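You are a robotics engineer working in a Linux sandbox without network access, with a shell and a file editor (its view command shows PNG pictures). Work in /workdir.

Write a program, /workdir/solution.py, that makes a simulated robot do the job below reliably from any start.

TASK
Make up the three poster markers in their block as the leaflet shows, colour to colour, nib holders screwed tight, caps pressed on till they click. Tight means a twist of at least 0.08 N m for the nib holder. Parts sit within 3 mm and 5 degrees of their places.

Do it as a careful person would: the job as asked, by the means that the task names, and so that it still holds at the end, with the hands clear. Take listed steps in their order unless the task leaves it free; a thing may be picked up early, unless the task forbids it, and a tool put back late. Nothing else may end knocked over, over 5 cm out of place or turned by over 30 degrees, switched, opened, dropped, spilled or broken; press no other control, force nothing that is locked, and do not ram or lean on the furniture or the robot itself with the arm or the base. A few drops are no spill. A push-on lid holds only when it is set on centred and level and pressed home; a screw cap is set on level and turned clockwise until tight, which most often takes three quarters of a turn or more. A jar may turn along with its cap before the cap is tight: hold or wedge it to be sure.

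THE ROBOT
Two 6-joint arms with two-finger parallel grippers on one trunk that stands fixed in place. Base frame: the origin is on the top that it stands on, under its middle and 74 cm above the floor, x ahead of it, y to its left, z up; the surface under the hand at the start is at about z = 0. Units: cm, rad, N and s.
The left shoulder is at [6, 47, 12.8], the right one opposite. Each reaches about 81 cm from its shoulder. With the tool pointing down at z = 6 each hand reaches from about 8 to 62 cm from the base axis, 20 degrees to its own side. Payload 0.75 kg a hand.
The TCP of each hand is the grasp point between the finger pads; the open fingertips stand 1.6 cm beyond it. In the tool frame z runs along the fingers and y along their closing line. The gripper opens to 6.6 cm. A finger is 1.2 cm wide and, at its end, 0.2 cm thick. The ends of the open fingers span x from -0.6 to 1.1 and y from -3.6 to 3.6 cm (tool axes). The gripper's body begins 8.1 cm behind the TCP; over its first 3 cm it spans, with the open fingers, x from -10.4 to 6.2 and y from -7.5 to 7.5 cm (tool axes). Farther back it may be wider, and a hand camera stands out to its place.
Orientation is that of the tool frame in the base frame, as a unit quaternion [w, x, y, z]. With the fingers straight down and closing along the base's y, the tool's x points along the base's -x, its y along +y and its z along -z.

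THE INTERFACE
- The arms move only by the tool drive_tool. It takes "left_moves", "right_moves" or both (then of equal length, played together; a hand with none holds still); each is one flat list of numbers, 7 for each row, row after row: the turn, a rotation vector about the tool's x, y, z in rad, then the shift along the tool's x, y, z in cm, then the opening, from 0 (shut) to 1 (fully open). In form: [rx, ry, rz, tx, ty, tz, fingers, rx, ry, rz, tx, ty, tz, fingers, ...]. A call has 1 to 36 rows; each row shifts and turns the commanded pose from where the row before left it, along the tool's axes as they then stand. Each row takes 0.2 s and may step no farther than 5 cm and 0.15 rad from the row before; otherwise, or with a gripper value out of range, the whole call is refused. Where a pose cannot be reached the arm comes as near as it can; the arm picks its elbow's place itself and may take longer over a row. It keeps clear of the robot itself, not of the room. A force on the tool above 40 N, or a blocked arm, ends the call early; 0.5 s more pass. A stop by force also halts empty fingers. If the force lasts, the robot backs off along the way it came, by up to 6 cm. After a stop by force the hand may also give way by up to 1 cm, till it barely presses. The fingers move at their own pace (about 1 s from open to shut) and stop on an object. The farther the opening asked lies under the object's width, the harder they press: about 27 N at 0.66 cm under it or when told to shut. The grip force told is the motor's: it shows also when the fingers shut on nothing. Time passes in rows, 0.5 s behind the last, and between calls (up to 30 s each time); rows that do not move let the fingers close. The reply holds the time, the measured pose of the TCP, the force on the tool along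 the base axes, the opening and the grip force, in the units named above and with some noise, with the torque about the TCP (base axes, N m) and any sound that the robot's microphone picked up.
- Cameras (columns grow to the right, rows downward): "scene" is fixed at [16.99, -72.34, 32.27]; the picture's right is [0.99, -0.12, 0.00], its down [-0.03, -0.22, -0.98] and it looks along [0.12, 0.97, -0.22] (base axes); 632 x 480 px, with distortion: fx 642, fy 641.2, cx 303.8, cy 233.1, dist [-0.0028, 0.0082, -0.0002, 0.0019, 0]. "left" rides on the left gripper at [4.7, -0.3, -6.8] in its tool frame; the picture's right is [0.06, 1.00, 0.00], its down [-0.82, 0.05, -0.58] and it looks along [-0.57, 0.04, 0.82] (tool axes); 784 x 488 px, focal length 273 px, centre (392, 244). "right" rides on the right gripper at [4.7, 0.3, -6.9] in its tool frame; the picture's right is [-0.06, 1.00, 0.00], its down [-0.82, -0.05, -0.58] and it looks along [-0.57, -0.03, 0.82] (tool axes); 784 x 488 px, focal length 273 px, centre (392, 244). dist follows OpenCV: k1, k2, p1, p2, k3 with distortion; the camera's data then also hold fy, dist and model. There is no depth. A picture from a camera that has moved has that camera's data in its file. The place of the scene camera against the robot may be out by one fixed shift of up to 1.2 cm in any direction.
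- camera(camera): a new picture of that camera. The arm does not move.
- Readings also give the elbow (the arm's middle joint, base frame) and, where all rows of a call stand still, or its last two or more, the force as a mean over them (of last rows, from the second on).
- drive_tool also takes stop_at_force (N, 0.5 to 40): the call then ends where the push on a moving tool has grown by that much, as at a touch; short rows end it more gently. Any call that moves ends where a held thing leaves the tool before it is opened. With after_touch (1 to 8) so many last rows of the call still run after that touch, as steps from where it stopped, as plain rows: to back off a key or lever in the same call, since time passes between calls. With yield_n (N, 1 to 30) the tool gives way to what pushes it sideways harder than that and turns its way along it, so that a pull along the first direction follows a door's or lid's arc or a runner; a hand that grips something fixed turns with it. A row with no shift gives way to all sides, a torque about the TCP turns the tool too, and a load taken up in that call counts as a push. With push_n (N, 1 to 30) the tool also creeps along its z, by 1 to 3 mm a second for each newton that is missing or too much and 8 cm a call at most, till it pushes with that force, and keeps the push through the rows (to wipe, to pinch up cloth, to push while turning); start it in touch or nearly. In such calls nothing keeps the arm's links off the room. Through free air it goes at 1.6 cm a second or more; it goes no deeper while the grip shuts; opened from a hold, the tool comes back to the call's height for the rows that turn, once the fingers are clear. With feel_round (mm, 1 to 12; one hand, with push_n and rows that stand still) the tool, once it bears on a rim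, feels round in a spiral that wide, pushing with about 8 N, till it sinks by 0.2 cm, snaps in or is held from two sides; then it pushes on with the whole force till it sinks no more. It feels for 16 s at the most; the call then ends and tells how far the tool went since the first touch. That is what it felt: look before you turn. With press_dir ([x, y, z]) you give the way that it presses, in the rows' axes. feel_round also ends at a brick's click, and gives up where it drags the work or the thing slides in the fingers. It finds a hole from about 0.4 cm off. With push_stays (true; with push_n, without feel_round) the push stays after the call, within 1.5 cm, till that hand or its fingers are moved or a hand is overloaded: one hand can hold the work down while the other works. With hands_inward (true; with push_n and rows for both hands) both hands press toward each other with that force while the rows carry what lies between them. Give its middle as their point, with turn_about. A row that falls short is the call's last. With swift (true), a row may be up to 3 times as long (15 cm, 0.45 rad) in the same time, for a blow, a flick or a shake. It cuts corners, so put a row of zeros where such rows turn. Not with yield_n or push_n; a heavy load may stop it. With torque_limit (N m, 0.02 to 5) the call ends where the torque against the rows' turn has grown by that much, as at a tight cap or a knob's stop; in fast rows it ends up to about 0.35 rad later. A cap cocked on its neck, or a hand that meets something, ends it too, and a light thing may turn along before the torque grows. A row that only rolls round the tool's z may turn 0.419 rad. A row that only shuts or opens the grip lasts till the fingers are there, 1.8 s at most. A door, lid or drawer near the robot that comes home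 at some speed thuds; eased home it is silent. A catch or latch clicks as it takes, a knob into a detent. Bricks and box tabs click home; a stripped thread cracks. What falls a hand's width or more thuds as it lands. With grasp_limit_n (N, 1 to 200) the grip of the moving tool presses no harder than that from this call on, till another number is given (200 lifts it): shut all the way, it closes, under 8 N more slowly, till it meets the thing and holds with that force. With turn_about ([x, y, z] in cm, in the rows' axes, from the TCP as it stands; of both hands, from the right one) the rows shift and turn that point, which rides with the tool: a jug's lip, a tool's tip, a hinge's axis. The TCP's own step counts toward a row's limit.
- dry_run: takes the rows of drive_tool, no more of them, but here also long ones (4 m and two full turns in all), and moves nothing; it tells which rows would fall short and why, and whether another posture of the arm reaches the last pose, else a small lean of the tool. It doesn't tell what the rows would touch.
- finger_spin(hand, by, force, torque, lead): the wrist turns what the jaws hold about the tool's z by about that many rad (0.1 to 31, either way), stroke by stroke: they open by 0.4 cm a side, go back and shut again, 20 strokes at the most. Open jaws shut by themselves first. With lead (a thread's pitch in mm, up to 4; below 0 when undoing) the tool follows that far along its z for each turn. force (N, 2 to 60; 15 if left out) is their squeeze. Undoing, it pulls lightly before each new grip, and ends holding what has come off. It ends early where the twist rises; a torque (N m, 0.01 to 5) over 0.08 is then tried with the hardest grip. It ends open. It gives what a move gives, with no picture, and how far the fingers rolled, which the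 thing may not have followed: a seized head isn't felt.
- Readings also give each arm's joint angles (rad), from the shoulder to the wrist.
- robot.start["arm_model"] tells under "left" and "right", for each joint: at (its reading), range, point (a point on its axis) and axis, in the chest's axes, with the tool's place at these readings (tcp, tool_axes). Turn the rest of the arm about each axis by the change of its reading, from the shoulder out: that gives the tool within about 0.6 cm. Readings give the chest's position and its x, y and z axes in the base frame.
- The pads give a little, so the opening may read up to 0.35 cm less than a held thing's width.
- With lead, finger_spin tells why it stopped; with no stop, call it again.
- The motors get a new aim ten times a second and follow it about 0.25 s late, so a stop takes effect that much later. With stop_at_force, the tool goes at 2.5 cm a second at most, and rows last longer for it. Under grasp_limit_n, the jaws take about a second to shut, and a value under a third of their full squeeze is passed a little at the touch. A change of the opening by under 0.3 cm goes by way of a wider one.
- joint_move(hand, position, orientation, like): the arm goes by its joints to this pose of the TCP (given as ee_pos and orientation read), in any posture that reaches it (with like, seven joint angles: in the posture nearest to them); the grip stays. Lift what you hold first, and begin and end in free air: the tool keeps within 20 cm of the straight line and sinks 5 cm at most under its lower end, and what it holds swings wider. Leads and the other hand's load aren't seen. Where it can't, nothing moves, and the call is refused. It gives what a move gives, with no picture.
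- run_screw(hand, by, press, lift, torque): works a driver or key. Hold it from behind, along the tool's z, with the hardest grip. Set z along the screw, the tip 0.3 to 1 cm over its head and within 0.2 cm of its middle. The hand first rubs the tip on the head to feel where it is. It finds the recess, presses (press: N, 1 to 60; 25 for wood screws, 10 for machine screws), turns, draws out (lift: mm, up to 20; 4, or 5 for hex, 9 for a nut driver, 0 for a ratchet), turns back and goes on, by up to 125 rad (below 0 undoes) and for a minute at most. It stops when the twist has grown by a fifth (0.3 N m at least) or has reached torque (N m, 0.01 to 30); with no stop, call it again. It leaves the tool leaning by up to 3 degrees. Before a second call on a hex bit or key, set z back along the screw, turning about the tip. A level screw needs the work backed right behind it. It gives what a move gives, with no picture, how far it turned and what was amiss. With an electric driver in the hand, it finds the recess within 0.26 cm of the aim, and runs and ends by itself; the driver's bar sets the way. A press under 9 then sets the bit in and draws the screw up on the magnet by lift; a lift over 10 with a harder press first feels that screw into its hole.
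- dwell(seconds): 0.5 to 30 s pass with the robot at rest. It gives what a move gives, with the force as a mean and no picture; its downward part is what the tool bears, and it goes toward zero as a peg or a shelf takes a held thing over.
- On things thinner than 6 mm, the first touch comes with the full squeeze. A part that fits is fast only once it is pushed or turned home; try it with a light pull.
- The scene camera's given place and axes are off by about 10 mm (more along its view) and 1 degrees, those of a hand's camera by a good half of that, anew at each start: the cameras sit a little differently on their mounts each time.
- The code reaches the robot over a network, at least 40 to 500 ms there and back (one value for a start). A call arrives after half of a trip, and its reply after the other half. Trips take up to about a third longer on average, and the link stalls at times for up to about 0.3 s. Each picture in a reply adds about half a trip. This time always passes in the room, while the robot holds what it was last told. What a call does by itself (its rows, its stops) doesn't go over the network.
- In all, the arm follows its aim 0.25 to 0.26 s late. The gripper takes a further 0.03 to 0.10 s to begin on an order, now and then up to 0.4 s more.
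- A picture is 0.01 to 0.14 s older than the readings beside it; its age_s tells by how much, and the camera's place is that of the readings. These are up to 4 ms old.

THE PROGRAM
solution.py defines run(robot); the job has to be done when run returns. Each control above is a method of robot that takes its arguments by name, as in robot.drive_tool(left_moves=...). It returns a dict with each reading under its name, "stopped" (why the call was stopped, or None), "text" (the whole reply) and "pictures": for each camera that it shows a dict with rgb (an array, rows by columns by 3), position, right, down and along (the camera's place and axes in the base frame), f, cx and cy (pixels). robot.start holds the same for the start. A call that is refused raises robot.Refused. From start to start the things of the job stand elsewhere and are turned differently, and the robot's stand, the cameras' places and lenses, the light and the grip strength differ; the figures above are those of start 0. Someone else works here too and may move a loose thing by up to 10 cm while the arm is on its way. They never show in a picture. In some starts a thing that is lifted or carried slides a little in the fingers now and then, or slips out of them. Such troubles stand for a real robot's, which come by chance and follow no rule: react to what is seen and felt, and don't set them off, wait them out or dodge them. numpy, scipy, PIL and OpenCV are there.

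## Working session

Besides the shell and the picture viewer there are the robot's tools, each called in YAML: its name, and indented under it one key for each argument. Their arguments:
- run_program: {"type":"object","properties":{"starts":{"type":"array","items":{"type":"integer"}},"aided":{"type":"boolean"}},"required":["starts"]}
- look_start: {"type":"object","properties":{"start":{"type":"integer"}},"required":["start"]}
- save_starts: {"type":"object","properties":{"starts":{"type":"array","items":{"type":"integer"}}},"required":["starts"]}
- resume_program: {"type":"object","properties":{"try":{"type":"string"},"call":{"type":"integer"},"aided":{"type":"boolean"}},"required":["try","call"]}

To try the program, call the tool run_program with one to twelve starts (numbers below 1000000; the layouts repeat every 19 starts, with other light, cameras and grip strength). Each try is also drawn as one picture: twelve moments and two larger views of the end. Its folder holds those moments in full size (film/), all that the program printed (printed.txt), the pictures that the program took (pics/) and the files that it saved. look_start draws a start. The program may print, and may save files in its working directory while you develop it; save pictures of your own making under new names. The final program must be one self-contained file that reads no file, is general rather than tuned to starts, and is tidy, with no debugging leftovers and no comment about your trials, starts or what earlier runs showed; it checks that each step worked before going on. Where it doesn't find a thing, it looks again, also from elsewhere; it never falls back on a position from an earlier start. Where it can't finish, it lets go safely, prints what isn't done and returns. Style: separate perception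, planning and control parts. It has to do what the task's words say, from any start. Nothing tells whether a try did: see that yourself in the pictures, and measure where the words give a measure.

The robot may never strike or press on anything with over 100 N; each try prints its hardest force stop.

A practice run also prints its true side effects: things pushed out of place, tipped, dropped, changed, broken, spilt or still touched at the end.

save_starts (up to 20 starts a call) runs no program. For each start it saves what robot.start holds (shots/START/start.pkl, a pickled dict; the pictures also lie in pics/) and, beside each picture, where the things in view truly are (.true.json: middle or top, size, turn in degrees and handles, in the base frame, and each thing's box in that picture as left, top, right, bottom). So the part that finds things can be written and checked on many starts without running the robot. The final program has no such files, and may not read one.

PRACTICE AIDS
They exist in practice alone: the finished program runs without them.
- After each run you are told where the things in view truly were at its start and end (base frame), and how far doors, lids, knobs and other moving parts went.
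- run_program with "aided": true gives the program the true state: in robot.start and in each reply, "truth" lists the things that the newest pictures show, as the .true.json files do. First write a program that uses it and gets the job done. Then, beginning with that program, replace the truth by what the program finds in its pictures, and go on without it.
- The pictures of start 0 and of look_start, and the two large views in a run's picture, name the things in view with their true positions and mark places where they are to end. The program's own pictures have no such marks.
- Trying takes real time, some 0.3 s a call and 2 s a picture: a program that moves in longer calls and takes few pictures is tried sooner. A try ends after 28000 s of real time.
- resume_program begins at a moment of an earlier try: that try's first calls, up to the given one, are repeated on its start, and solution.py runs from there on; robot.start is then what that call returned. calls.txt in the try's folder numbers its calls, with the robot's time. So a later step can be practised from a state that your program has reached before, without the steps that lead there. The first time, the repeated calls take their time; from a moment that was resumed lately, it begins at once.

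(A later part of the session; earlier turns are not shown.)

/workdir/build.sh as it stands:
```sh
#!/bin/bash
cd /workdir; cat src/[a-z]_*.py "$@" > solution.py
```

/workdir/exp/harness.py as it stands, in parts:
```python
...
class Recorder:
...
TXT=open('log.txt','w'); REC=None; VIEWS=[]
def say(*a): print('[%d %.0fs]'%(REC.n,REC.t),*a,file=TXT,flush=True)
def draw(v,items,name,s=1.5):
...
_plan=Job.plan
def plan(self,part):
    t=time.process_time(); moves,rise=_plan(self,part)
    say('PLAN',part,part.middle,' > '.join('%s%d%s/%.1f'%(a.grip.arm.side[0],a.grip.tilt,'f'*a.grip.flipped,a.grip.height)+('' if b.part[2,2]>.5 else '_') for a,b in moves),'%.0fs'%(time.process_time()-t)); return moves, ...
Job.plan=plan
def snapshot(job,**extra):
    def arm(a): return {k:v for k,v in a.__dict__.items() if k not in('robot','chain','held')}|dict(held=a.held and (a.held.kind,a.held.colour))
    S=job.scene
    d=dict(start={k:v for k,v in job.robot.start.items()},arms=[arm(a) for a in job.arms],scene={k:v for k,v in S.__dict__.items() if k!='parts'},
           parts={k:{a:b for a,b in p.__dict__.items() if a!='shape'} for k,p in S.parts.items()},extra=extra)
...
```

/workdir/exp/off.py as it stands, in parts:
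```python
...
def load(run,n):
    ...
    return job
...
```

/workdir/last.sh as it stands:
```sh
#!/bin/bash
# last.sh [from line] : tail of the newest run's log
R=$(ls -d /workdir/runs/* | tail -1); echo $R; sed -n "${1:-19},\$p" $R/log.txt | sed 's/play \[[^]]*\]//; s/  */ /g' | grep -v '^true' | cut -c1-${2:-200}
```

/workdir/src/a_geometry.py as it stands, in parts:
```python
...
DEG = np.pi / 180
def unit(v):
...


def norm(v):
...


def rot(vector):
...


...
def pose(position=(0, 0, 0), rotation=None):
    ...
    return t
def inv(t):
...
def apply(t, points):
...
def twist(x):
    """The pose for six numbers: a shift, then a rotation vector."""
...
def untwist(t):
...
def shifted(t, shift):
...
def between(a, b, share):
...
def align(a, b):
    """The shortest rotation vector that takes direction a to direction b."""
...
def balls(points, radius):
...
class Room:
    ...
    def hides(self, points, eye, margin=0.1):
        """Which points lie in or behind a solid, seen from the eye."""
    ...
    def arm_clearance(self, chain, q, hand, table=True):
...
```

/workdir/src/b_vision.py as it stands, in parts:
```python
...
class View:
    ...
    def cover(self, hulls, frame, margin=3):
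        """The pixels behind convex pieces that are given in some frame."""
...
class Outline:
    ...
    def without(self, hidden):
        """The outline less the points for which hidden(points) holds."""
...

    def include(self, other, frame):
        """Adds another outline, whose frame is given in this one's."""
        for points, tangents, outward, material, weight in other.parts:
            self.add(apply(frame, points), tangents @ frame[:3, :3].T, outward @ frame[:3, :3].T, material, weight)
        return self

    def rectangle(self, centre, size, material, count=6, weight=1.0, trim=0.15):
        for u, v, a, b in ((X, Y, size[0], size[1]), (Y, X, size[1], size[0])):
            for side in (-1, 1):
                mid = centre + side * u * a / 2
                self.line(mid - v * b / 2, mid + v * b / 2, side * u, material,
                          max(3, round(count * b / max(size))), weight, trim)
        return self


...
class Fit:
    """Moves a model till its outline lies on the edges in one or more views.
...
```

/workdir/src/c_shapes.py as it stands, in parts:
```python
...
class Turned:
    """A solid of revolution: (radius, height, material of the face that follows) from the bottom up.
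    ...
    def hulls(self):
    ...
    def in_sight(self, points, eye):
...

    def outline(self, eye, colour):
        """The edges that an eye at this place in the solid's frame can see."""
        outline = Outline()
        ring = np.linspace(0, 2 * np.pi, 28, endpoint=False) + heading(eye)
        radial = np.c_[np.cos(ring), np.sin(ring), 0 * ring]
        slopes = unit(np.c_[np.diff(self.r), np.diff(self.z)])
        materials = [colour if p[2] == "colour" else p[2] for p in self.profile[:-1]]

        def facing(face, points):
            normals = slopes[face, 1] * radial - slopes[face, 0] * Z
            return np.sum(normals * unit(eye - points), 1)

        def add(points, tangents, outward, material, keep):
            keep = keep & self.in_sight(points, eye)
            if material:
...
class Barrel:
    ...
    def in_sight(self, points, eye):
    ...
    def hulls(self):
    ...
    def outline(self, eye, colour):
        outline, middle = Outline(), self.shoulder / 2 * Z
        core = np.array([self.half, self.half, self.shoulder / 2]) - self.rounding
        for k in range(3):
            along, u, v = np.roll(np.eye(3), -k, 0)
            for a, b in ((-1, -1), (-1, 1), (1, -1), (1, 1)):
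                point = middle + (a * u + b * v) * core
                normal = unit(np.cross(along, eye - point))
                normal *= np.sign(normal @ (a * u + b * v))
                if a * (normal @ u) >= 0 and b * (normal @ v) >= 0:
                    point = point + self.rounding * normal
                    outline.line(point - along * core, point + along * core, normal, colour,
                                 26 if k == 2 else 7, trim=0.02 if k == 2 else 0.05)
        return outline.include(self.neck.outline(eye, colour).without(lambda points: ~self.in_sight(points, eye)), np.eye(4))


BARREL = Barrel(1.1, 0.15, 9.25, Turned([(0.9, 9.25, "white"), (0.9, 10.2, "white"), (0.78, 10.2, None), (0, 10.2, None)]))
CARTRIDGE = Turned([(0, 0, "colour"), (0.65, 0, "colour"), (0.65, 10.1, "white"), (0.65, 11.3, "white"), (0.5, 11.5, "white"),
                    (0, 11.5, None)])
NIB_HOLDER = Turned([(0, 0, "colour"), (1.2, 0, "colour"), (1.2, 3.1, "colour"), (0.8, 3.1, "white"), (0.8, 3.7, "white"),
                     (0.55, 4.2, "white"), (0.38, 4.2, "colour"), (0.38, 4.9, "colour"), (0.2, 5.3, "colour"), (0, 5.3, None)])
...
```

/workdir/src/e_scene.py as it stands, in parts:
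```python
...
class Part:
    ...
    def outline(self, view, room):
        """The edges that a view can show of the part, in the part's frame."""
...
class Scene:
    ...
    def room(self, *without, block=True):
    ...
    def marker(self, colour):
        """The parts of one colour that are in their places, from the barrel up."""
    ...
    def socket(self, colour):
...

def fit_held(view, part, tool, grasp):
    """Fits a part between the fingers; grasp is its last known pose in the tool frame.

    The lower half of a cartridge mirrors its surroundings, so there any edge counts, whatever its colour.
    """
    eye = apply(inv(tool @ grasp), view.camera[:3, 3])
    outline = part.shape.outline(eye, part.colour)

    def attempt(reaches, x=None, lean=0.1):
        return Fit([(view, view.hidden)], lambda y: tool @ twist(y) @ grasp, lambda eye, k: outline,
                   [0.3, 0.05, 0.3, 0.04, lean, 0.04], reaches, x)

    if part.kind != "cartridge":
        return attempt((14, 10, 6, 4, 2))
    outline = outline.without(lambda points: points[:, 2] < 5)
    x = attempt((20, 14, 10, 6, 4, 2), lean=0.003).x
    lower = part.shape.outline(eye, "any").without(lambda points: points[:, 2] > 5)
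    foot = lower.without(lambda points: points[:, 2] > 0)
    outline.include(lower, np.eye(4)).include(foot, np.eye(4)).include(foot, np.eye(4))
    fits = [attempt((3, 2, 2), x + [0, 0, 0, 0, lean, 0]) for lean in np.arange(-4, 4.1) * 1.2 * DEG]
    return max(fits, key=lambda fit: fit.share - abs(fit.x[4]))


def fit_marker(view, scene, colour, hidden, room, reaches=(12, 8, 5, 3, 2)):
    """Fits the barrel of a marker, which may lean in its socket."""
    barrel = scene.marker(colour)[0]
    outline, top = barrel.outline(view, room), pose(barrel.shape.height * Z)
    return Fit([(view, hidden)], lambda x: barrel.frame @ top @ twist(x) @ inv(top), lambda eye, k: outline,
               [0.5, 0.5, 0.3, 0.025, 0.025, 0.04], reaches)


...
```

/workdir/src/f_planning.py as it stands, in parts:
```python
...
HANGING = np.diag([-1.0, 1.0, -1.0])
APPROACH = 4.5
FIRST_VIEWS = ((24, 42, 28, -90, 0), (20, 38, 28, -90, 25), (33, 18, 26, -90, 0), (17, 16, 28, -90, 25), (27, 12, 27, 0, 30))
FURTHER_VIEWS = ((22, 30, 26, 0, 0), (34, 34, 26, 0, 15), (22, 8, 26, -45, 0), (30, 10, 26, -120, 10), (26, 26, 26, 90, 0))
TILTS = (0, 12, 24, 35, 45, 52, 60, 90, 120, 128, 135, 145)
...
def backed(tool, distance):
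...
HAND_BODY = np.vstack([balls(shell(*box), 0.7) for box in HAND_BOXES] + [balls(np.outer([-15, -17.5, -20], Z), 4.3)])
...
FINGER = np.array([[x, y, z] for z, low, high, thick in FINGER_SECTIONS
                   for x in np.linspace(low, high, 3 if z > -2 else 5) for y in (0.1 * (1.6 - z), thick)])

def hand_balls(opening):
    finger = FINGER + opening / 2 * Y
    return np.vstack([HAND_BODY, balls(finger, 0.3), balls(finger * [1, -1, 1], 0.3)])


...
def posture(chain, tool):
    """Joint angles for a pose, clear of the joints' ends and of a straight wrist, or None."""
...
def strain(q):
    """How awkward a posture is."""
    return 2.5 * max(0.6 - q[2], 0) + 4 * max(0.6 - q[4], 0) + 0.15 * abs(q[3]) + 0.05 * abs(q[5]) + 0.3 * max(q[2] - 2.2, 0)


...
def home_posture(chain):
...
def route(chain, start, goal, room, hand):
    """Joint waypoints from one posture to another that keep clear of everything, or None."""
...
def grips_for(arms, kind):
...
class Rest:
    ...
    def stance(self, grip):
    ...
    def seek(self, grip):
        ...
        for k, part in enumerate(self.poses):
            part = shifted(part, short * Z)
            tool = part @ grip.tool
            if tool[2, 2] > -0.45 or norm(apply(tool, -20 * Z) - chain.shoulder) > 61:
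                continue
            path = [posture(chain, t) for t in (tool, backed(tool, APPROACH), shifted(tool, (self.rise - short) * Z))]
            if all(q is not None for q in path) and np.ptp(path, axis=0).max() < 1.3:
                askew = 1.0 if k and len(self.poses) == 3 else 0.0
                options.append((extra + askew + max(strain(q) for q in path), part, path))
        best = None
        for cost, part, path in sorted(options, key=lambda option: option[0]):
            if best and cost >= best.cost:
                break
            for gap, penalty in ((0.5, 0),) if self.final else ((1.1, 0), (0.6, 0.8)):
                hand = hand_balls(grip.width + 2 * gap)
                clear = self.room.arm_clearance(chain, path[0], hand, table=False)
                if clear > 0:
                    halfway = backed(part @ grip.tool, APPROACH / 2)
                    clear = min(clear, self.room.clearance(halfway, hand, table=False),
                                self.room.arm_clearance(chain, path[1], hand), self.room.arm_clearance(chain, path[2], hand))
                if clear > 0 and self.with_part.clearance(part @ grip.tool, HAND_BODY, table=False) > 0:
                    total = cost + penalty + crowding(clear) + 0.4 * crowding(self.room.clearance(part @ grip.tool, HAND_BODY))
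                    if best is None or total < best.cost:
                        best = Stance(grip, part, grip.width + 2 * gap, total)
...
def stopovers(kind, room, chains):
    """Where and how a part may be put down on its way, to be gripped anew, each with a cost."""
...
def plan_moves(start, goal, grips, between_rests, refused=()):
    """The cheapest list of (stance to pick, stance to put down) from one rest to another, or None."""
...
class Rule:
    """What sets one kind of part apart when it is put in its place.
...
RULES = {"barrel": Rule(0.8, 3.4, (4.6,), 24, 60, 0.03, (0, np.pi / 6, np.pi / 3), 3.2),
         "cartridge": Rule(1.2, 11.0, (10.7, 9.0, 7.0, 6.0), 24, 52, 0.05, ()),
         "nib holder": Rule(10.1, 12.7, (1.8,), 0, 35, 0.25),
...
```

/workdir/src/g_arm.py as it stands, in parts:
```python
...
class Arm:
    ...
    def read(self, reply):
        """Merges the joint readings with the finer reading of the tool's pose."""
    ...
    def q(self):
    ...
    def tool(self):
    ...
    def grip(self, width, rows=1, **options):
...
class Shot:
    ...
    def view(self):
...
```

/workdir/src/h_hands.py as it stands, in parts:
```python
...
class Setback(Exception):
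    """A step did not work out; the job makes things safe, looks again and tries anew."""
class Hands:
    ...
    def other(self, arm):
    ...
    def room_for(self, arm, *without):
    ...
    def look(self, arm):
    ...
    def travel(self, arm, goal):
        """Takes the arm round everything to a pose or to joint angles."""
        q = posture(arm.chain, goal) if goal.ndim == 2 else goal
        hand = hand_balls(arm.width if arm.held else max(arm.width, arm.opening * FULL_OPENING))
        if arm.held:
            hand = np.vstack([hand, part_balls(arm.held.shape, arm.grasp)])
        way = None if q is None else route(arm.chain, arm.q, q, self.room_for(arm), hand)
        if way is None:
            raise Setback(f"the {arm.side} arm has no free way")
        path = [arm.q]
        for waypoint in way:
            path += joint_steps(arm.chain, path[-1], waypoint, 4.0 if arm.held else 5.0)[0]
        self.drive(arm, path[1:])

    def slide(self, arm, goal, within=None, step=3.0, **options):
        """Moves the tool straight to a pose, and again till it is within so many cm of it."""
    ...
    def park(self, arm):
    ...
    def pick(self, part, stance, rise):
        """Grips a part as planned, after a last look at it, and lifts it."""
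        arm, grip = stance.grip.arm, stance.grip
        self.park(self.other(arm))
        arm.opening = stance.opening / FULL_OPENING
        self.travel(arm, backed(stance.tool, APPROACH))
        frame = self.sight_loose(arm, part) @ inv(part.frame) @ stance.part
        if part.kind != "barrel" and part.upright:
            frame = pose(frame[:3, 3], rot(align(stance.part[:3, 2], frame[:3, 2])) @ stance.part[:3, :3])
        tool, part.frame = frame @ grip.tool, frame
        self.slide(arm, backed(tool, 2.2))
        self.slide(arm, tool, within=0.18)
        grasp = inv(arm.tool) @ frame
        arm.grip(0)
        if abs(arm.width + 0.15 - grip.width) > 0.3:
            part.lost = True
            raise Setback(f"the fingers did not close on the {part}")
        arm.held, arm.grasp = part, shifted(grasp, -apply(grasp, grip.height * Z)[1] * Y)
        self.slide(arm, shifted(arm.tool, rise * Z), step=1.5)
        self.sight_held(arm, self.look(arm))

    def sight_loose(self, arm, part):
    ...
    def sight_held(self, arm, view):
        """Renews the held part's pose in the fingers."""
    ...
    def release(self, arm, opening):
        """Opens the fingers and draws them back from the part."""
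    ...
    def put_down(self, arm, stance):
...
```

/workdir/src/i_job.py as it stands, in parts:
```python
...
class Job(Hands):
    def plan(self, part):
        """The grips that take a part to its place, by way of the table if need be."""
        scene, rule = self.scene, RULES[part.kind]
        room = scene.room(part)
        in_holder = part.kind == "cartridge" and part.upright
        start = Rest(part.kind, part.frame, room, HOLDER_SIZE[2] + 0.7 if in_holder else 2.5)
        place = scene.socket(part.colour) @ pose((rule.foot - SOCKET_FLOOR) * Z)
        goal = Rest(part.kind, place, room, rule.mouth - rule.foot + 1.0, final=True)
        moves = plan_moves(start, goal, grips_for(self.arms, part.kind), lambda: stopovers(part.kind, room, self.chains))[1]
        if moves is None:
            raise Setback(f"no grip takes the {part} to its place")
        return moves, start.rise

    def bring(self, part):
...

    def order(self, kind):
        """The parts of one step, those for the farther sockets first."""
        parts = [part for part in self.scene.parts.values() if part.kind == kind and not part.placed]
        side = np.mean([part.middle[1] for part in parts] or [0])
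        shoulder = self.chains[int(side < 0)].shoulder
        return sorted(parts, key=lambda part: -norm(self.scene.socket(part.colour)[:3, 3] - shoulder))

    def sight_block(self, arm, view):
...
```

```bash
cd /workdir && python3 - <<'EOF'
s=open('src/c_shapes.py').read()
old=s[s.index('CARTRIDGE = Turned'):s.index('NIB_HOLDER = ')]
new='''CARTRIDGE = Turned([(0, 0, "colour"), (0.625, 0, "colour"), (0.625, 10.2, "white"), (0.625, 11.2, "white"), (0.52, 11.5, "white"),
                    (0, 11.5, None)])
'''
s=s.replace(old,new); open('src/c_shapes.py','w').write(s)
s=open('src/e_scene.py').read()
old=s[s.index('def fit_held'):s.index('def fit_marker')]
new='''def fit_held(view, part, tool, grasp):
    """Fits a part between the fingers; grasp is its last known pose in the tool frame.

    A cartridge's foot mirrors its surroundings and its head lies in the shade, so any edge counts there.
    """
    def attempt(outline, reaches, x=None, lean=0.1):
        return Fit([(view, view.hidden)], lambda y: tool @ twist(y) @ grasp, lambda eye, k: outline,
                   [0.3, 0.05, 0.3, 0.04, lean, 0.04], reaches, x)

    eye = apply(inv(tool @ grasp), view.camera[:3, 3])
    coloured = part.shape.outline(eye, part.colour)
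    if part.kind != "cartridge":
        return attempt(coloured, (14, 10, 6, 4, 2))
    middle = coloured.without(lambda points: np.abs(points[:, 2] - 7.6) > 2.65)
    x = attempt(middle, (20, 14, 10, 6, 4, 2), lean=0.003).x
    ends = part.shape.outline(eye, "any", "any").without(lambda points: np.abs(points[:, 2] - 7.6) < 2.65)
    foot = ends.without(lambda points: points[:, 2] > 0)
    whole = middle.include(ends).include(foot).include(foot)
    fits = [attempt(whole, (3, 2, 2), x + [0, 0, 0, 0, lean, 0]) for lean in np.arange(-4, 5) * 1.2 * DEG]
    return max(fits, key=lambda fit: fit.share - abs(fit.x[4]))


'''
s=s.replace(old,new); open('src/e_scene.py','w').write(s)
s=open('src/c_shapes.py').read()
s=s.replace('''    def outline(self, eye, colour):
        """The edges that an eye''','''    def outline(self, eye, colour, white="white"):
        """The edges that an eye''')
s=s.replace('''materials = [colour if p[2] == "colour" else p[2] for p in self.profile[:-1]]''','''materials = [{"colour": colour, "white": white}.get(p[2]) for p in self.profile[:-1]]''')
s=s.replace('''self.in_sight(points, eye)), np.eye(4))''','''self.in_sight(points, eye)))''')
open('src/c_shapes.py','w').write(s)
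s=open('src/b_vision.py').read()
old=s[s.index('    def include(self'):s.index('    def rectangle(self')]
new='''    def include(self, other):
        self.parts += other.parts
        return self

'''
s=s.replace(old,new); open('src/b_vision.py','w').write(s)
s=open('src/h_hands.py').read()
s=s.replace('''        self.slide(arm, shifted(arm.tool, rise * Z), step=1.5)
        self.sight_held(arm, self.look(arm))
''','''        self.slide(arm, shifted(arm.tool, rise * Z), step=1.5)
''')
open('src/h_hands.py','w').write(s)
s=open('src/f_planning.py').read()
s=s.replace('''                options.append((extra + askew + max(strain(q) for q in path), part, path))''','''                stretch = 8 * max(0.75 - path[2][2], 0) if self.final else 0.0
                options.append((extra + askew + stretch + max(strain(q) for q in path), part, path))''')
open('src/f_planning.py','w').write(s)
EOF
grep -n "include(" src/*.py | cut -c1-150
cat > exp/x2.py <<'EOF'
def sight_marker(job,arm,view,colour):
    S=job.scene; hid=view.hidden|view.cover(arm.held.shape.hulls(),arm.tool@arm.grasp) if arm.held else view.hidden
    stack=S.marker(colour)
    f=fit_marker(view,S,colour,hid,S.room(arm.held,stack[0]))
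    if f.share>.4:
        D=f.pose@inv(stack[0].frame)
        for p in stack: p.frame=D@p.frame
    return f
def near(v,p,r=2.5):
    return [(t['name'][:7],t['centre'],t.get('tilt')) for t in v.truth or [] if 'centre' in t and norm(np.array(t['centre'][:2])-p[:2])<r]
def set_cartridge(job,arm,stance):
    part,S=arm.held,job.scene; barrel=S.marker(part.colour)[0]
    def over(h):
        exact=stance.part@inv(arm.grasp)
        for share in (1,.6,.3,0):
            T=pose(rotation=between(stance.tool,exact,share)); T=shifted(T,apply(barrel.frame,(10.2+h)*Z)-(T@arm.grasp)[:3,3])
            if posture(arm.chain,T) is not None: break
        if share<1: say('share',share)
        return T
    def rel(): return apply(inv(barrel.frame),(arm.tool@arm.grasp)[:3,3])-10.2*Z
    T=over(1.4); back=-unit(T[:3,2]*[1,1,0])
    job.travel(arm,shifted(T,3*back+1.5*T[:3,1])); say('q',arm.q)
    v=job.look(arm); job.sight_held(arm,v); job.sight_block(arm,v); sight_marker(job,arm,v,part.colour); say(near(v,barrel.middle,5))
    for k in range(5):
        job.slide(arm,over(1.3))
        v=job.look(arm); job.sight_held(arm,v); sight_marker(job,arm,v,part.colour); say('rel',rel(),near(v,barrel.middle))
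        job.slide(arm,over(.3),within=.08); say('rel',rel())
        job.slide(arm,over(-.6),step=.3,learn=False); say('rel',rel())
        v=job.look(arm); fit_held(v,part,arm.tool,arm.grasp); say(near(v,barrel.middle))
        if rel()[2]<-.3: break
    else: raise Setback('not in')
    job.slide(arm,over(-1.6),step=1,learn=False); say('rel',rel())
    v=job.look(arm); fit_held(v,part,arm.tool,arm.grasp); say(near(v,barrel.middle))
    job.slide(arm,over(stance.part[2,3]-11.0),step=1,learn=False); say('rel',rel())
    job.release(arm,stance.opening); part.frame=barrel.frame@pose(.4*Z)
    v=job.look(arm); say(near(v,barrel.middle))
Job.set_cartridge=set_cartridge
def experiment(job):
    for part in job.order('cartridge'):
        job.bring(part); snapshot(job)
    for a in job.arms: job.park(a)
    snapshot(job)
EOF
./build.sh exp/harness.py exp/x2.py
```

```text
src/b_vision.py:172:    def include(self, other):
src/c_shapes.py:162:        return outline.include(self.neck.outline(eye, colour).without(lambda points: ~self.in_sight(points, eye)))
src/e_scene.py:93:    whole = middle.include(ends).include(foot).include(foot)
```

resume_program:
  try: "017_start60"
  call: 109
  aided: true

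```text
start 60: the program ran to its end; ended at 196 s after 2 calls; force stops 0; side effects: none; picture: runs/021_start60/film.png
truly, at the start (base frame, cm): marker block middle [27.3, 15.3, 1.7], turned -21.0 degrees; marker barrel middle [27.8, 39.0, 1.1], turned -97.0 degrees; ink cartridge middle [39.9, -15.3, 6.4], turned -101.0 degrees; marker barrel middle [27.1, 28.3, 1.1], turned -90.0 degrees; ink cartridge middle [39.0, -19.8, 6.4], turned -101.0 degrees; marker barrel middle [42.2, 26.0, 1.1], turned -88.0 degrees; ink cartridge middle [40.8, -10.9, 6.4], turned -101.0 degrees; nib holder middle [31.0, 3.8, 2.7], turned -161.0 degrees; marker cap middle [23.5, 4.3, 1.6], turned 93.0 degrees; nib holder middle [25.6, -6.2, 2.7], turned 156.0 degrees; marker cap middle [29.3, -15.1, 1.6], turned 156.0 degrees; nib holder middle [15.5, -10.4, 2.7], turned -173.0 degrees; marker cap middle [36.3, 0.1, 1.6], turned -60.0 degrees; cartridge holder middle [39.9, -15.3, 2.0], turned -101.0 degrees; marker leaflet middle [58.9, 9.9, 13.3], turned -91.0 degrees; memo cube middle [36.0, -27.0, 2.5], turned -94.0 degrees
truly, at the end (base frame, cm): marker block middle [27.3, 15.3, 1.7], turned -21.0 degrees; marker barrel middle [21.4, 17.5, 5.9], turned -20.0 degrees; ink cartridge middle [39.9, -15.3, 6.4], turned -101.0 degrees; marker barrel middle [27.3, 15.3, 5.9], turned -21.0 degrees; ink cartridge middle [39.0, -19.8, 6.4], turned -101.0 degrees; marker barrel middle [33.1, 13.1, 5.9], turned 159.0 degrees; ink cartridge middle [40.8, -10.9, 6.4], turned -101.0 degrees; nib holder middle [31.0, 3.8, 2.7], turned -161.0 degrees; marker cap middle [23.5, 4.3, 1.6], turned 93.0 degrees; nib holder middle [25.6, -6.2, 2.7], turned 156.0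 degrees; marker cap middle [29.3, -15.1, 1.6], turned 156.0 degrees; nib holder middle [15.5, -10.4, 2.7], turned -173.0 degrees; marker cap middle [36.3, 0.1, 1.6], turned -60.0 degrees; cartridge holder middle [39.9, -15.3, 2.0], turned -101.0 degrees; memo cube middle [36.0, -27.0, 2.5], turned -94.0 degrees; memo cube middle [26.5, -26.5, 2.5], turned -87.0 degrees
EXC
```

```bash
cd /workdir && ./last.sh 1 200 | grep -v slide
```

```text
/workdir/runs/021_start60
[109 0s] PLAN red cartridge [ 40.6 -15.66 6.35] r45/7.0 2s
[111 196s] fit_loose [-0.35 0.03 -0.02] [-0.15 -0.75 0.18] share 0.76 n 19 sig [0.15 0.64 0.12]
[111 196s] Traceback (most recent call last):
 File "solution.py", line 1813, in run
 try: experiment(job)
 ~~~~~~~~~~^^^^^
 File "solution.py", line 1855, in experiment
 job.bring(part); snapshot(job)
 ~~~~~~~~~^^^^^^
 File "solution.py", line 1687, in bring
 self.pick(part, pick, rise)
 ~~~~~~~~~^^^^^^^^^^^^^^^^^^
 File "solution.py", line 1615, in pick
 frame = self.sight_loose(arm, part) @ inv(part.frame) @ stance.part
 ~~~~~~~~~~~~~~~~^^^^^^^^^^^
 File "solution.py", line 1636, in sight_loose
 raise Setback(f"the {part} is not where it was")
<run_path>.Setback: the red cartridge is not where it was
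```

View /workdir/runs/021_start60/f111.jpg

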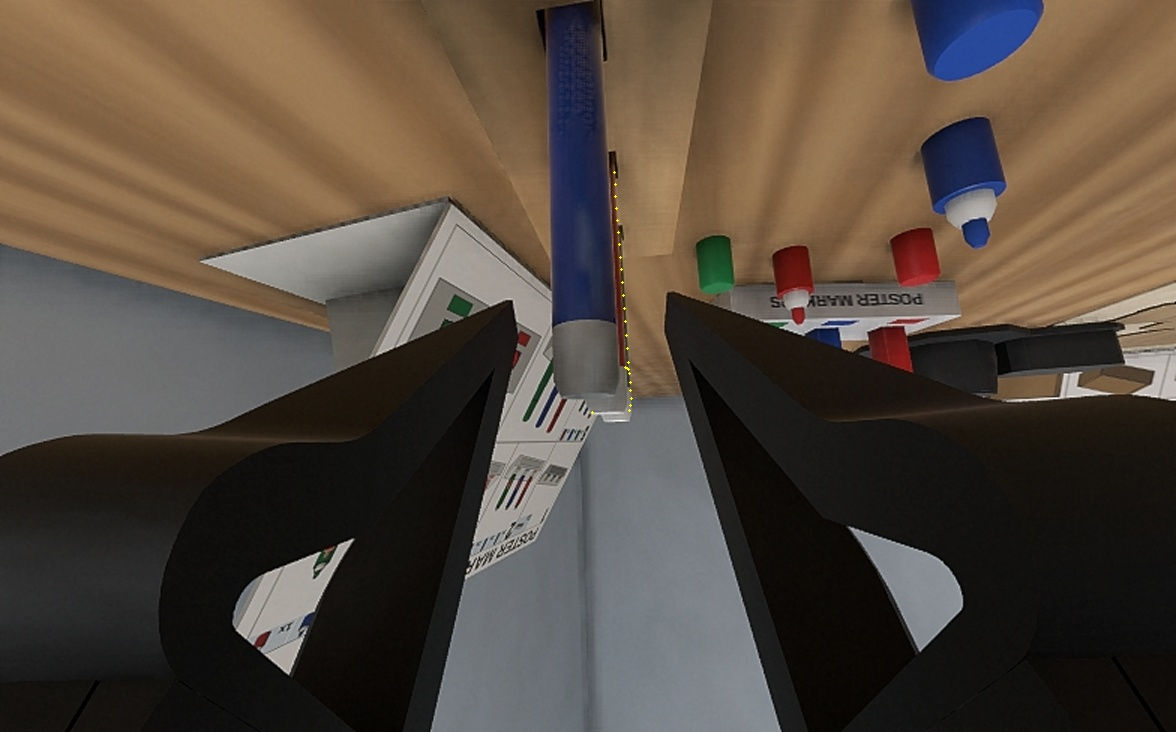

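```bash
cd /workdir && python3 - <<'EOF'
s=open('src/f_planning.py').read()
s=s.replace('''                hand = hand_balls(grip.width + 2 * gap)
''','''                hand = hand_balls(grip.width + 2 * gap, grip.width)
''')
s=s.replace('''def hand_balls(opening):
    finger = FINGER + opening / 2 * Y
    return np.vstack([HAND_BODY, balls(finger, 0.3), balls(finger * [1, -1, 1], 0.3)])''','''def hand_balls(*openings):
    finger = np.vstack([FINGER + opening / 2 * Y for opening in openings])
    return np.vstack([HAND_BODY, balls(finger, 0.3), balls(finger * [1, -1, 1], 0.3)])''')
s=s.replace('''                stretch = 8 * max(0.75 - path[2][2], 0) if self.final else 0.0
                options.append((extra + askew + stretch + max(strain(q) for q in path), part, path))''','''                watched = apply(part, np.outer(grip.height + np.array([-1.3, 0, 1.0]), Z))
                unseen = self.room.hides(watched, apply(backed(tool, APPROACH), CAMERA_PLACE), 0.5).sum()
                hardship = 8 * max(0.75 - path[2][2], 0) if self.final else 2.0 * unseen
                options.append((extra + askew + hardship + max(strain(q) for q in path), part, path))''')
s=s.replace('''APPROACH = 4.5
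''','''APPROACH = 4.5
CAMERA_PLACE = (4.7, 0.0, -6.8)
''')
open('src/f_planning.py','w').write(s)
s=open('src/i_job.py').read()
old=s[s.index('        moves = plan_moves'):s.index('    def order(')]
new='''        cost, moves = plan_moves(start, goal, grips_for(self.arms, part.kind), lambda: stopovers(part.kind, room, self.chains))
        return cost, moves, start.rise

    def choose(self, kind):
        """The part of this step to take next: outer cartridges first, else that for the farthest socket."""
        plans = []
        for part in self.order(kind):
            plans.append((*self.plan(part), part))
            if plans[-1][0] < (3.0 if kind == "cartridge" else np.inf):
                break
        return min(plans, key=lambda plan: plan[0])

    def bring(self, kind):
        cost, moves, rise, part = self.choose(kind)
        while True:
            if moves is None:
                raise Setback(f"no grip takes the {part} to its place")
            (pick, put), arm = moves[0], moves[0][0].grip.arm
            self.pick(part, pick, rise)
            if len(moves) == 1:
                break
            self.put_down(arm, put)
            cost, moves, rise = self.plan(part)
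        getattr(self, "set_" + part.kind.split()[0])(arm, put)
        part.placed = True

'''
s=s.replace(old,new); open('src/i_job.py','w').write(s)
s=open('exp/harness.py').read()
s=s.replace("moves,rise=_plan(self,part)","cost,moves,rise=_plan(self,part)").replace("for a,b in moves),'%.0fs'%(time.process_time()-t)); return moves,rise","for a,b in moves or []),'cost %.1f'%cost,'%.0fs'%(time.process_time()-t)); return cost,moves,rise")
s=s.replace("def say(*a): print('[%d %.0fs]'%(REC.n,REC.t)","T0=time.time()\ndef say(*a): print('[%d %.0fs %.0f]'%(REC.n,REC.t,time.time()-T0)")
open('exp/harness.py','w').write(s)
s=open('exp/x2.py').read()
s=s.replace("""    for part in job.order('cartridge'):
        job.bring(part); snapshot(job)""","""    while job.order('cartridge'):
        job.bring('cartridge'); snapshot(job)""")
open('exp/x2.py','w').write(s)
EOF
./build.sh exp/harness.py exp/x2.py
```

```text
(no output)
```

resume_program:
  try: "017_start60"
  call: 109
  aided: true

```text
start 60: the program ran to its end; ended at 267 s after 44 calls; force stops 0; side effects: none; picture: runs/022_start60/film.png
truly, at the start (base frame, cm): marker block middle [27.3, 15.3, 1.7], turned -21.0 degrees; marker barrel middle [27.8, 39.0, 1.1], turned -97.0 degrees; ink cartridge middle [39.9, -15.3, 6.4], turned -101.0 degrees; marker barrel middle [27.1, 28.3, 1.1], turned -90.0 degrees; ink cartridge middle [39.0, -19.8, 6.4], turned -101.0 degrees; marker barrel middle [42.2, 26.0, 1.1], turned -88.0 degrees; ink cartridge middle [40.8, -10.9, 6.4], turned -101.0 degrees; nib holder middle [31.0, 3.8, 2.7], turned -161.0 degrees; marker cap middle [23.5, 4.3, 1.6], turned 93.0 degrees; nib holder middle [25.6, -6.2, 2.7], turned 156.0 degrees; marker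 cap middle [29.3, -15.1, 1.6], turned 156.0 degrees; nib holder middle [15.5, -10.4, 2.7], turned -173.0 degrees; marker cap middle [36.3, 0.1, 1.6], turned -60.0 degrees; cartridge holder middle [39.9, -15.3, 2.0], turned -101.0 degrees; marker leaflet middle [58.9, 9.9, 13.3], turned -91.0 degrees; memo cube middle [36.0, -27.0, 2.5], turned -94.0 degrees
truly, at the end (base frame, cm): marker block middle [27.3, 15.3, 1.7], turned -21.0 degrees; marker barrel middle [21.4, 17.5, 5.9], turned -21.0 degrees; ink cartridge middle [21.4, 17.4, 7.0], turned 60.0 degrees; marker barrel middle [27.3, 15.3, 5.9], turned -21.0 degrees; ink cartridge middle [39.0, -19.7, 6.4], turned -100.0 degrees; marker barrel middle [33.1, 13.1, 5.9], turned 159.0 degrees; ink cartridge middle [33.0, 13.2, 7.0], turned -141.0 degrees; nib holder middle [31.0, 3.8, 2.7], turned -161.0 degrees; marker cap middle [23.5, 4.3, 1.6], turned 93.0 degrees; nib holder middle [25.6, -6.2, 2.7], turned 156.0 degrees; nib holder middle [15.5, -10.4, 2.7], turned -173.0 degrees; marker cap middle [36.3, 0.1, 1.6], turned -60.0 degrees; cartridge holder middle [39.8, -15.3, 2.0], turned -100.0 degrees; marker leaflet middle [58.9, 9.9, 13.3], turned -91.0 degrees; memo cube middle [26.5, -26.5, 2.5], turned -87.0 degrees
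EXC
```

```bash
cd /workdir && ./last.sh 1 200 | grep -v slide
```

```text
/workdir/runs/022_start60
[109 0s 7] PLAN red cartridge [ 40.6 -15.66 6.35] r45/7.0 cost 6.1 2s
[109 0s 9] PLAN green cartridge [ 41.51 -11.18 6.35] l35/9.0 cost 3.4 2s
[109 0s 10] PLAN blue cartridge [ 39.71 -20.03 6.35] r45/7.0 cost 4.3 1s
[111 200s 20] fit_loose [-0.12 -0.01 0.04] [-0.95 -0.46 0.43] share 0.80 n 56 sig [0.06 0.08 0.03]
[116 210s 29] q [ 0.62 -0.1 1.83 0.5 1.01 -0.98]
[117 210s 32] fit_held [-0.07 0. -0.25] [ 0.08 -0.55 -0.06] share 0.94 n 94 sig [0.02 0.01 0.02]
[117 210s 32] fit_block None
[117 210s 32] fit_marker [-0.08 -0.01 -0.12] [ 1.08 0.17 -0.3 ] share 0.64 n 24 sig [0.2 0.07 0.25]
[117 210s 32] [('marker ', [33.1, 13.1, 5.9], 0), ('ink car', [34.0, 16.6, 18.1], 0)]
[119 212s 36] fit_held [ 0.01 0. -0.02] [-0.09 -0.01 0.03] share 0.84 n 84 sig [0.02 0.01 0.02]
[119 212s 36] fit_marker [ 0.17 0.03 -0.34] [-1.15 -0.7 0.47] share 0.68 n 13 sig [0.11 0.05 0.18]
[119 212s 36] rel [-0.36 -0.07 1.5 ] [('marker ', [33.1, 13.1, 5.9], 0), ('ink car', [33.1, 13.4, 17.9], 1)]
[121 215s 39] rel [ 0.02 -0.06 0.27]
[122 216s 42] rel [ 0.08 0.08 -0.46]
[123 216s 43] fit_held [-0.04 -0.01 0.05] [-0.05 -0.17 0.1 ] share 0.79 n 80 sig [0.02 0.01 0.03]
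[123 216s 43] [('marker ', [33.1, 13.1, 5.9], 0), ('ink car', [33.1, 12.9, 16.0], 1)]
[124 218s 45] rel [ 0.08 0.19 -1.5 ]
[125 218s 46] fit_held [-0.04 -0. 0.05] [ 0.08 -0.04 -0.02] share 0.73 n 72 sig [0.02 0.01 0.02]
[125 218s 46] [('marker ', [33.1, 13.0, 5.9], 1), ('ink car', [33.2, 12.9, 14.9], 1)]
[126 221s 50] rel [ 0.06 0.05 -7.14]
[129 223s 55] [('marker ', [33.1, 13.1, 5.9], 0), ('ink car', [33.0, 13.2, 7.0], 0)]
[129 223s 55] SNAP
[129 223s 56] PLAN red cartridge [ 40.6 -15.66 6.35] r45/7.0 cost 4.2 2s
[129 223s 58] PLAN blue cartridge [ 39.71 -20.03 6.35] r45/7.0 cost 4.3 1s
[132 235s 69] fit_loose [-0.41 0.38 0.08] [-0.44 -0.41 -0.3 ] share 0.73 n 41 sig [0.02 0.12 0.03]
[139 252s 88] q [ 1.31 0.47 1.19 0.14 0.71 -0.23]
[140 252s 89] fit_held [-0.08 -0. 0.23] [-0.05 0.17 0.06] share 0.94 n 102 sig [0.03 0.02 0.02]
[140 252s 89] fit_block None
[140 252s 89] fit_marker [-0.27 0.09 -0.22] [-0.13 -0.03 0.24] share 0.84 n 25 sig [0.19 0.02 0.16]
[140 252s 89] [('marker ', [21.4, 17.5, 5.9], 0), ('ink car', [19.8, 14.9, 17.8], 1)]
[142 254s 92] fit_held [-0.01 -0. 0.01] [ 0.13 -0.1 0.03] share 0.96 n 104 sig [0.03 0.03 0.02]
[142 254s 92] fit_marker [ 0.14 0.01 -0.17] [-0.02 -0.12 -0.29] share 0.58 n 12 sig [0.12 0.03 0.12]
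[142 254s 92] rel [-0.35 -0.08 1.77] [('marker ', [21.4, 17.5, 5.9], 0), ('ink car', [21.3, 17.2, 18.2], 1)]
[145 259s 98] rel [0.05 0.03 0.07]
[146 260s 100] rel [ 0. -0. -0.66]
[147 260s 101] fit_held [-0.1 -0. 0.1] [-0.1 -1.82 0.16] share 0.86 n 93 sig [0.03 0.03 0.02]
[147 260s 102] [('marker ', [21.4, 17.5, 5.9], 0), ('ink car', [21.4, 17.5, 15.7], 1)]
[148 262s 103] rel [-0.03 0.01 -1.36]
[149 262s 104] fit_held [-0.07 -0. 0.07] [-0.03 -1.11 0.11] share 0.81 n 87 sig [0.03 0.03 0.02]
[149 262s 104] [('marker ', [21.4, 17.5, 5.9], 0), ('ink car', [21.4, 17.5, 15.1], 1)]
[150 264s 107] rel [-0.07 0.03 -5.28]
[153 267s 111] [('marker ', [21.4, 17.5, 5.9], 0), ('ink car', [21.4, 17.4, 7.0], 0)]
[153 267s 111] SNAP
[153 267s 112] PLAN blue cartridge [ 39.71 -20.03 6.35] r45/7.0 cost 4.3 1s
[153 267s 113] Traceback (most recent call last):
 File "solution.py", line 1827, in run
 try: experiment(job)
 ~~~~~~~~~~^^^^^
 File "solution.py", line 1869, in experiment
 job.bring('cartridge'); snapshot(job)
 ~~~~~~~~~^^^^^^^^^^^^^
 File "solution.py", line 1699, in bring
 self.pick(part, pick, rise)
 ~~~~~~~~~^^^^^^^^^^^^^^^^^^
 File "solution.py", line 1617, in pick
 self.travel(arm, backed(stance.tool, APPROACH))
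 ~~~~~~~~~~~^^^^^^^^^^^^^^^^^^^^^^^^^^^^^^^^^^^^
 File "solution.py", line 1535, in travel
 raise Setback(f"the {arm.side} arm has no free way")
<run_path>.Setback: the right arm has no free way
```

```bash
cd /workdir && cat > exp/d1.py <<'EOF'
from exp.off import *
job=load('022_start60',153); S=job.scene
part=S.parts['cartridge','blue']
cost,moves,rise=job.plan(part); pick,put=moves[0]; arm=pick.grip.arm
arm.opening=pick.opening/6.6
hand=hand_balls(max(arm.width,pick.opening)); room=job.room_for(arm)
T=backed(pick.tool,APPROACH); q=posture(arm.chain,T)
print(arm.q,q,arm.tool[:3,3],T[:3,3],T[:3,2],room.arm_clearance(arm.chain,arm.q,hand),room.arm_clearance(arm.chain,q,hand))
home=home_posture(arm.chain)
print('to home',route(arm.chain,arm.q,home,room,hand)); print('from home',route(arm.chain,home,q,room,hand))
for lift in (1,2,3,4,6,9,12,16):
    for name,t in (('s',arm.tool),('g',T)):
        p=posture(arm.chain,shifted(t,lift*Z)); print(name,lift,p,p is not None and room.arm_clearance(arm.chain,p,hand))
EOF
./py exp/d1.py
```

```text
[ 1.279  0.477  1.287  0.227  0.614 -0.327] [ 0.425  0.826  0.837  0.507  2.085 -2.386] [21.459 13.491 16.826] [ 43.295 -20.845  11.748] [-0.686  0.154 -0.711] 4.0 1.9389864749069872
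to home [array([ 0.271, -0.581,  1.911, -0.005,  1.551,  0.019])]
from home [array([ 0.271, -0.47 ,  1.515, -0.006,  1.836,  0.018]), array([ 0.425,  0.826,  0.837,  0.507,  2.085, -2.386])]
s 1 [ 1.279  0.471  1.263  0.218  0.643 -0.316] 4.0
g 1 [ 0.425  0.822  0.812  0.516  2.111 -2.369] 1.9439002562795678
s 2 [ 1.279  0.465  1.239  0.209  0.673 -0.306] 4.0
g 2 None False
s 3 [ 1.279  0.461  1.212  0.202  0.703 -0.296] 4.0
g 3 None False
s 4 [ 1.279  0.457  1.184  0.195  0.734 -0.287] 4.0
g 4 None False
s 6 [ 1.279  0.454  1.122  0.182  0.797 -0.269] 4.0
g 6 None False
s 9 [ 1.279  0.46   1.013  0.166  0.9   -0.245] 4.0
g 9 None False
s 12 [ 1.279  0.483  0.875  0.153  1.014 -0.223] 4.0
g 12 None False
s 16 [ 1.279  0.56   0.602  0.139  1.207 -0.191] 4.0
g 16 None False
```

```bash
cd /workdir && python3 - <<'EOF'
s=open('src/h_hands.py').read()
old=s[s.index("        way = None if q is None else route"):s.index("        path = [arm.q]\n")]
new='''        room, home = self.room_for(arm), home_posture(arm.chain)
        way = None if q is None else route(arm.chain, arm.q, q, room, hand)
        if q is not None and way is None:
            legs = route(arm.chain, arm.q, home, room, hand), route(arm.chain, home, q, room, hand)
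            way = legs[0] + legs[1] if all(legs) else None
        if way is None:
            raise Setback(f"the {arm.side} arm has no free way")
'''
s=s.replace(old,new); open('src/h_hands.py','w').write(s)
s=open('src/f_planning.py').read()
s=s.replace("return 2.5 * max(0.6 - q[2], 0) + 4 * max(0.6 - q[4], 0) + 0.15","return 2.5 * max(0.6 - q[2], 0) + 4 * max(0.6 - q[4], q[4] - 1.9, 0) + 0.15")
s=s.replace('Rule(1.2, 11.0,','Rule(1.25, 11.0,')
open('src/f_planning.py','w').write(s)
EOF
cat exp/x2.py | sed '/^def experiment/,$d' > exp/x3.py; cat >> exp/x3.py <<'EOF'
class Stop(Exception): pass
def set_nib(job,arm,stance):
    part,S=arm.held,job.scene; barrel=S.marker(part.colour)[0]
    def over(h): return pose(apply(barrel.frame,(10.2+h)*Z),rot(align(stance.part[:3,2],barrel.frame[:3,2]))@stance.part[:3,:3])@inv(arm.grasp)
    def rel(): return apply(inv(barrel.frame),(arm.tool@arm.grasp)[:3,3])-10.2*Z
    T=over(3.0)
    job.travel(arm,T@pose((2.5,0,0))); say('q',arm.q,'grasp',untwist(arm.grasp))
    v=job.look(arm); job.sight_held(arm,v); job.sight_block(arm,v); sight_marker(job,arm,v,part.colour); say(near(v,barrel.middle,5))
    job.slide(arm,over(2.8))
    v=job.look(arm); job.sight_held(arm,v); sight_marker(job,arm,v,part.colour); say('rel',rel(),near(v,barrel.middle))
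    job.slide(arm,over(2.2),within=.1); say('rel',rel())
    job.slide(arm,over(.5),step=.5,within=.1); say('rel',rel())
    v=job.look(arm); job.sight_held(arm,v); sight_marker(job,arm,v,part.colour); say('rel',rel(),near(v,barrel.middle))
    job.slide(arm,over(.25),within=.08); say('rel',rel())
    snapshot(job,stance=(stance.part,stance.opening))
    job.slide(arm,over(-.9),step=.3,learn=False); say('rel',rel())
    v=job.look(arm); fit_held(v,part,arm.tool,arm.grasp); say(near(v,barrel.middle))
    snapshot(job,stance=(stance.part,stance.opening))
    for k in range(3):
        r=job.robot.finger_spin(hand=arm.side,by=6.28,force=15,torque=.1,lead=2); arm.read(r); say(r['text'][-400:]); say('rel',rel(),arm.q,r[arm.side+'_wrist_torque'])
        v=job.look(arm); say([t for t in v.truth if 'centre' in t and (t['name']=='marker block' or norm(np.array(t['centre'][:2])-barrel.middle[:2])<2)])
    raise Stop()
Job.set_nib=set_nib
def experiment(job):
    while job.order('cartridge'):
        job.bring('cartridge'); snapshot(job)
    job.bring('nib holder')
EOF
echo "{'resume':('022_start60',153)}" > cfg.txt; ./build.sh exp/harness.py exp/x3.py
```

```text
(no output)
```

resume_program:
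  try: "022_start60"
  call: 153
  aided: true

```text
start 60: the program ran to its end; ended at 453 s after 50 calls; force stops 0; side effects: none; picture: runs/023_start60/film.png
truly, at the start (base frame, cm): marker block middle [27.3, 15.3, 1.7], turned -21.0 degrees; marker barrel middle [27.8, 39.0, 1.1], turned -97.0 degrees; ink cartridge middle [39.9, -15.3, 6.4], turned -101.0 degrees; marker barrel middle [27.1, 28.3, 1.1], turned -90.0 degrees; ink cartridge middle [39.0, -19.8, 6.4], turned -101.0 degrees; marker barrel middle [42.2, 26.0, 1.1], turned -88.0 degrees; ink cartridge middle [40.8, -10.9, 6.4], turned -101.0 degrees; nib holder middle [31.0, 3.8, 2.7], turned -161.0 degrees; marker cap middle [23.5, 4.3, 1.6], turned 93.0 degrees; nib holder middle [25.6, -6.2, 2.7], turned 156.0 degrees; marker cap middle [29.3, -15.1, 1.6], turned 156.0 degrees; nib holder middle [15.5, -10.4, 2.7], turned -173.0 degrees; marker cap middle [36.3, 0.1, 1.6], turned -60.0 degrees; cartridge holder middle [39.9, -15.3, 2.0], turned -101.0 degrees; marker leaflet middle [58.9, 9.9, 13.3], turned -91.0 degrees; memo cube middle [36.0, -27.0, 2.5], turned -94.0 degrees
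truly, at the end (base frame, cm): marker block middle [27.3, 15.3, 1.7], turned -21.0 degrees; marker barrel middle [21.5, 17.5, 5.9], turned -21.0 degrees; marker barrel middle [27.3, 15.2, 5.9], turned -21.0 degrees; marker barrel middle [33.1, 13.1, 5.9], turned 159.0 degrees; ink cartridge middle [33.0, 13.2, 7.0], turned -141.0 degrees; nib holder middle [21.5, 17.5, 12.7], turned -83.0 degrees; marker cap middle [23.5, 4.3, 1.6], turned 93.0 degrees; nib holder middle [25.6, -6.2, 2.7], turned 156.0 degrees; marker cap middle [29.3, -15.1, 1.6], turned 156.0 degrees; nib holder middle [15.5, -10.4, 2.7], turned -173.0 degrees; marker cap middle [36.3, 0.1, 1.6], turned -60.0 degrees; memo cube middle [26.0, -36.0, 2.5], turned -85.0 degrees; memo cube middle [35.5, -36.5, 2.5], turned -96.0 degrees; memo cube middle [26.5, -26.5, 2.5], turned -87.0 degrees; display base middle [29.5, -55.0, 1.8], turned -90.0 degrees; memo cube middle [36.0, -27.0, 2.5], turned -94.0 degrees
EXC
```

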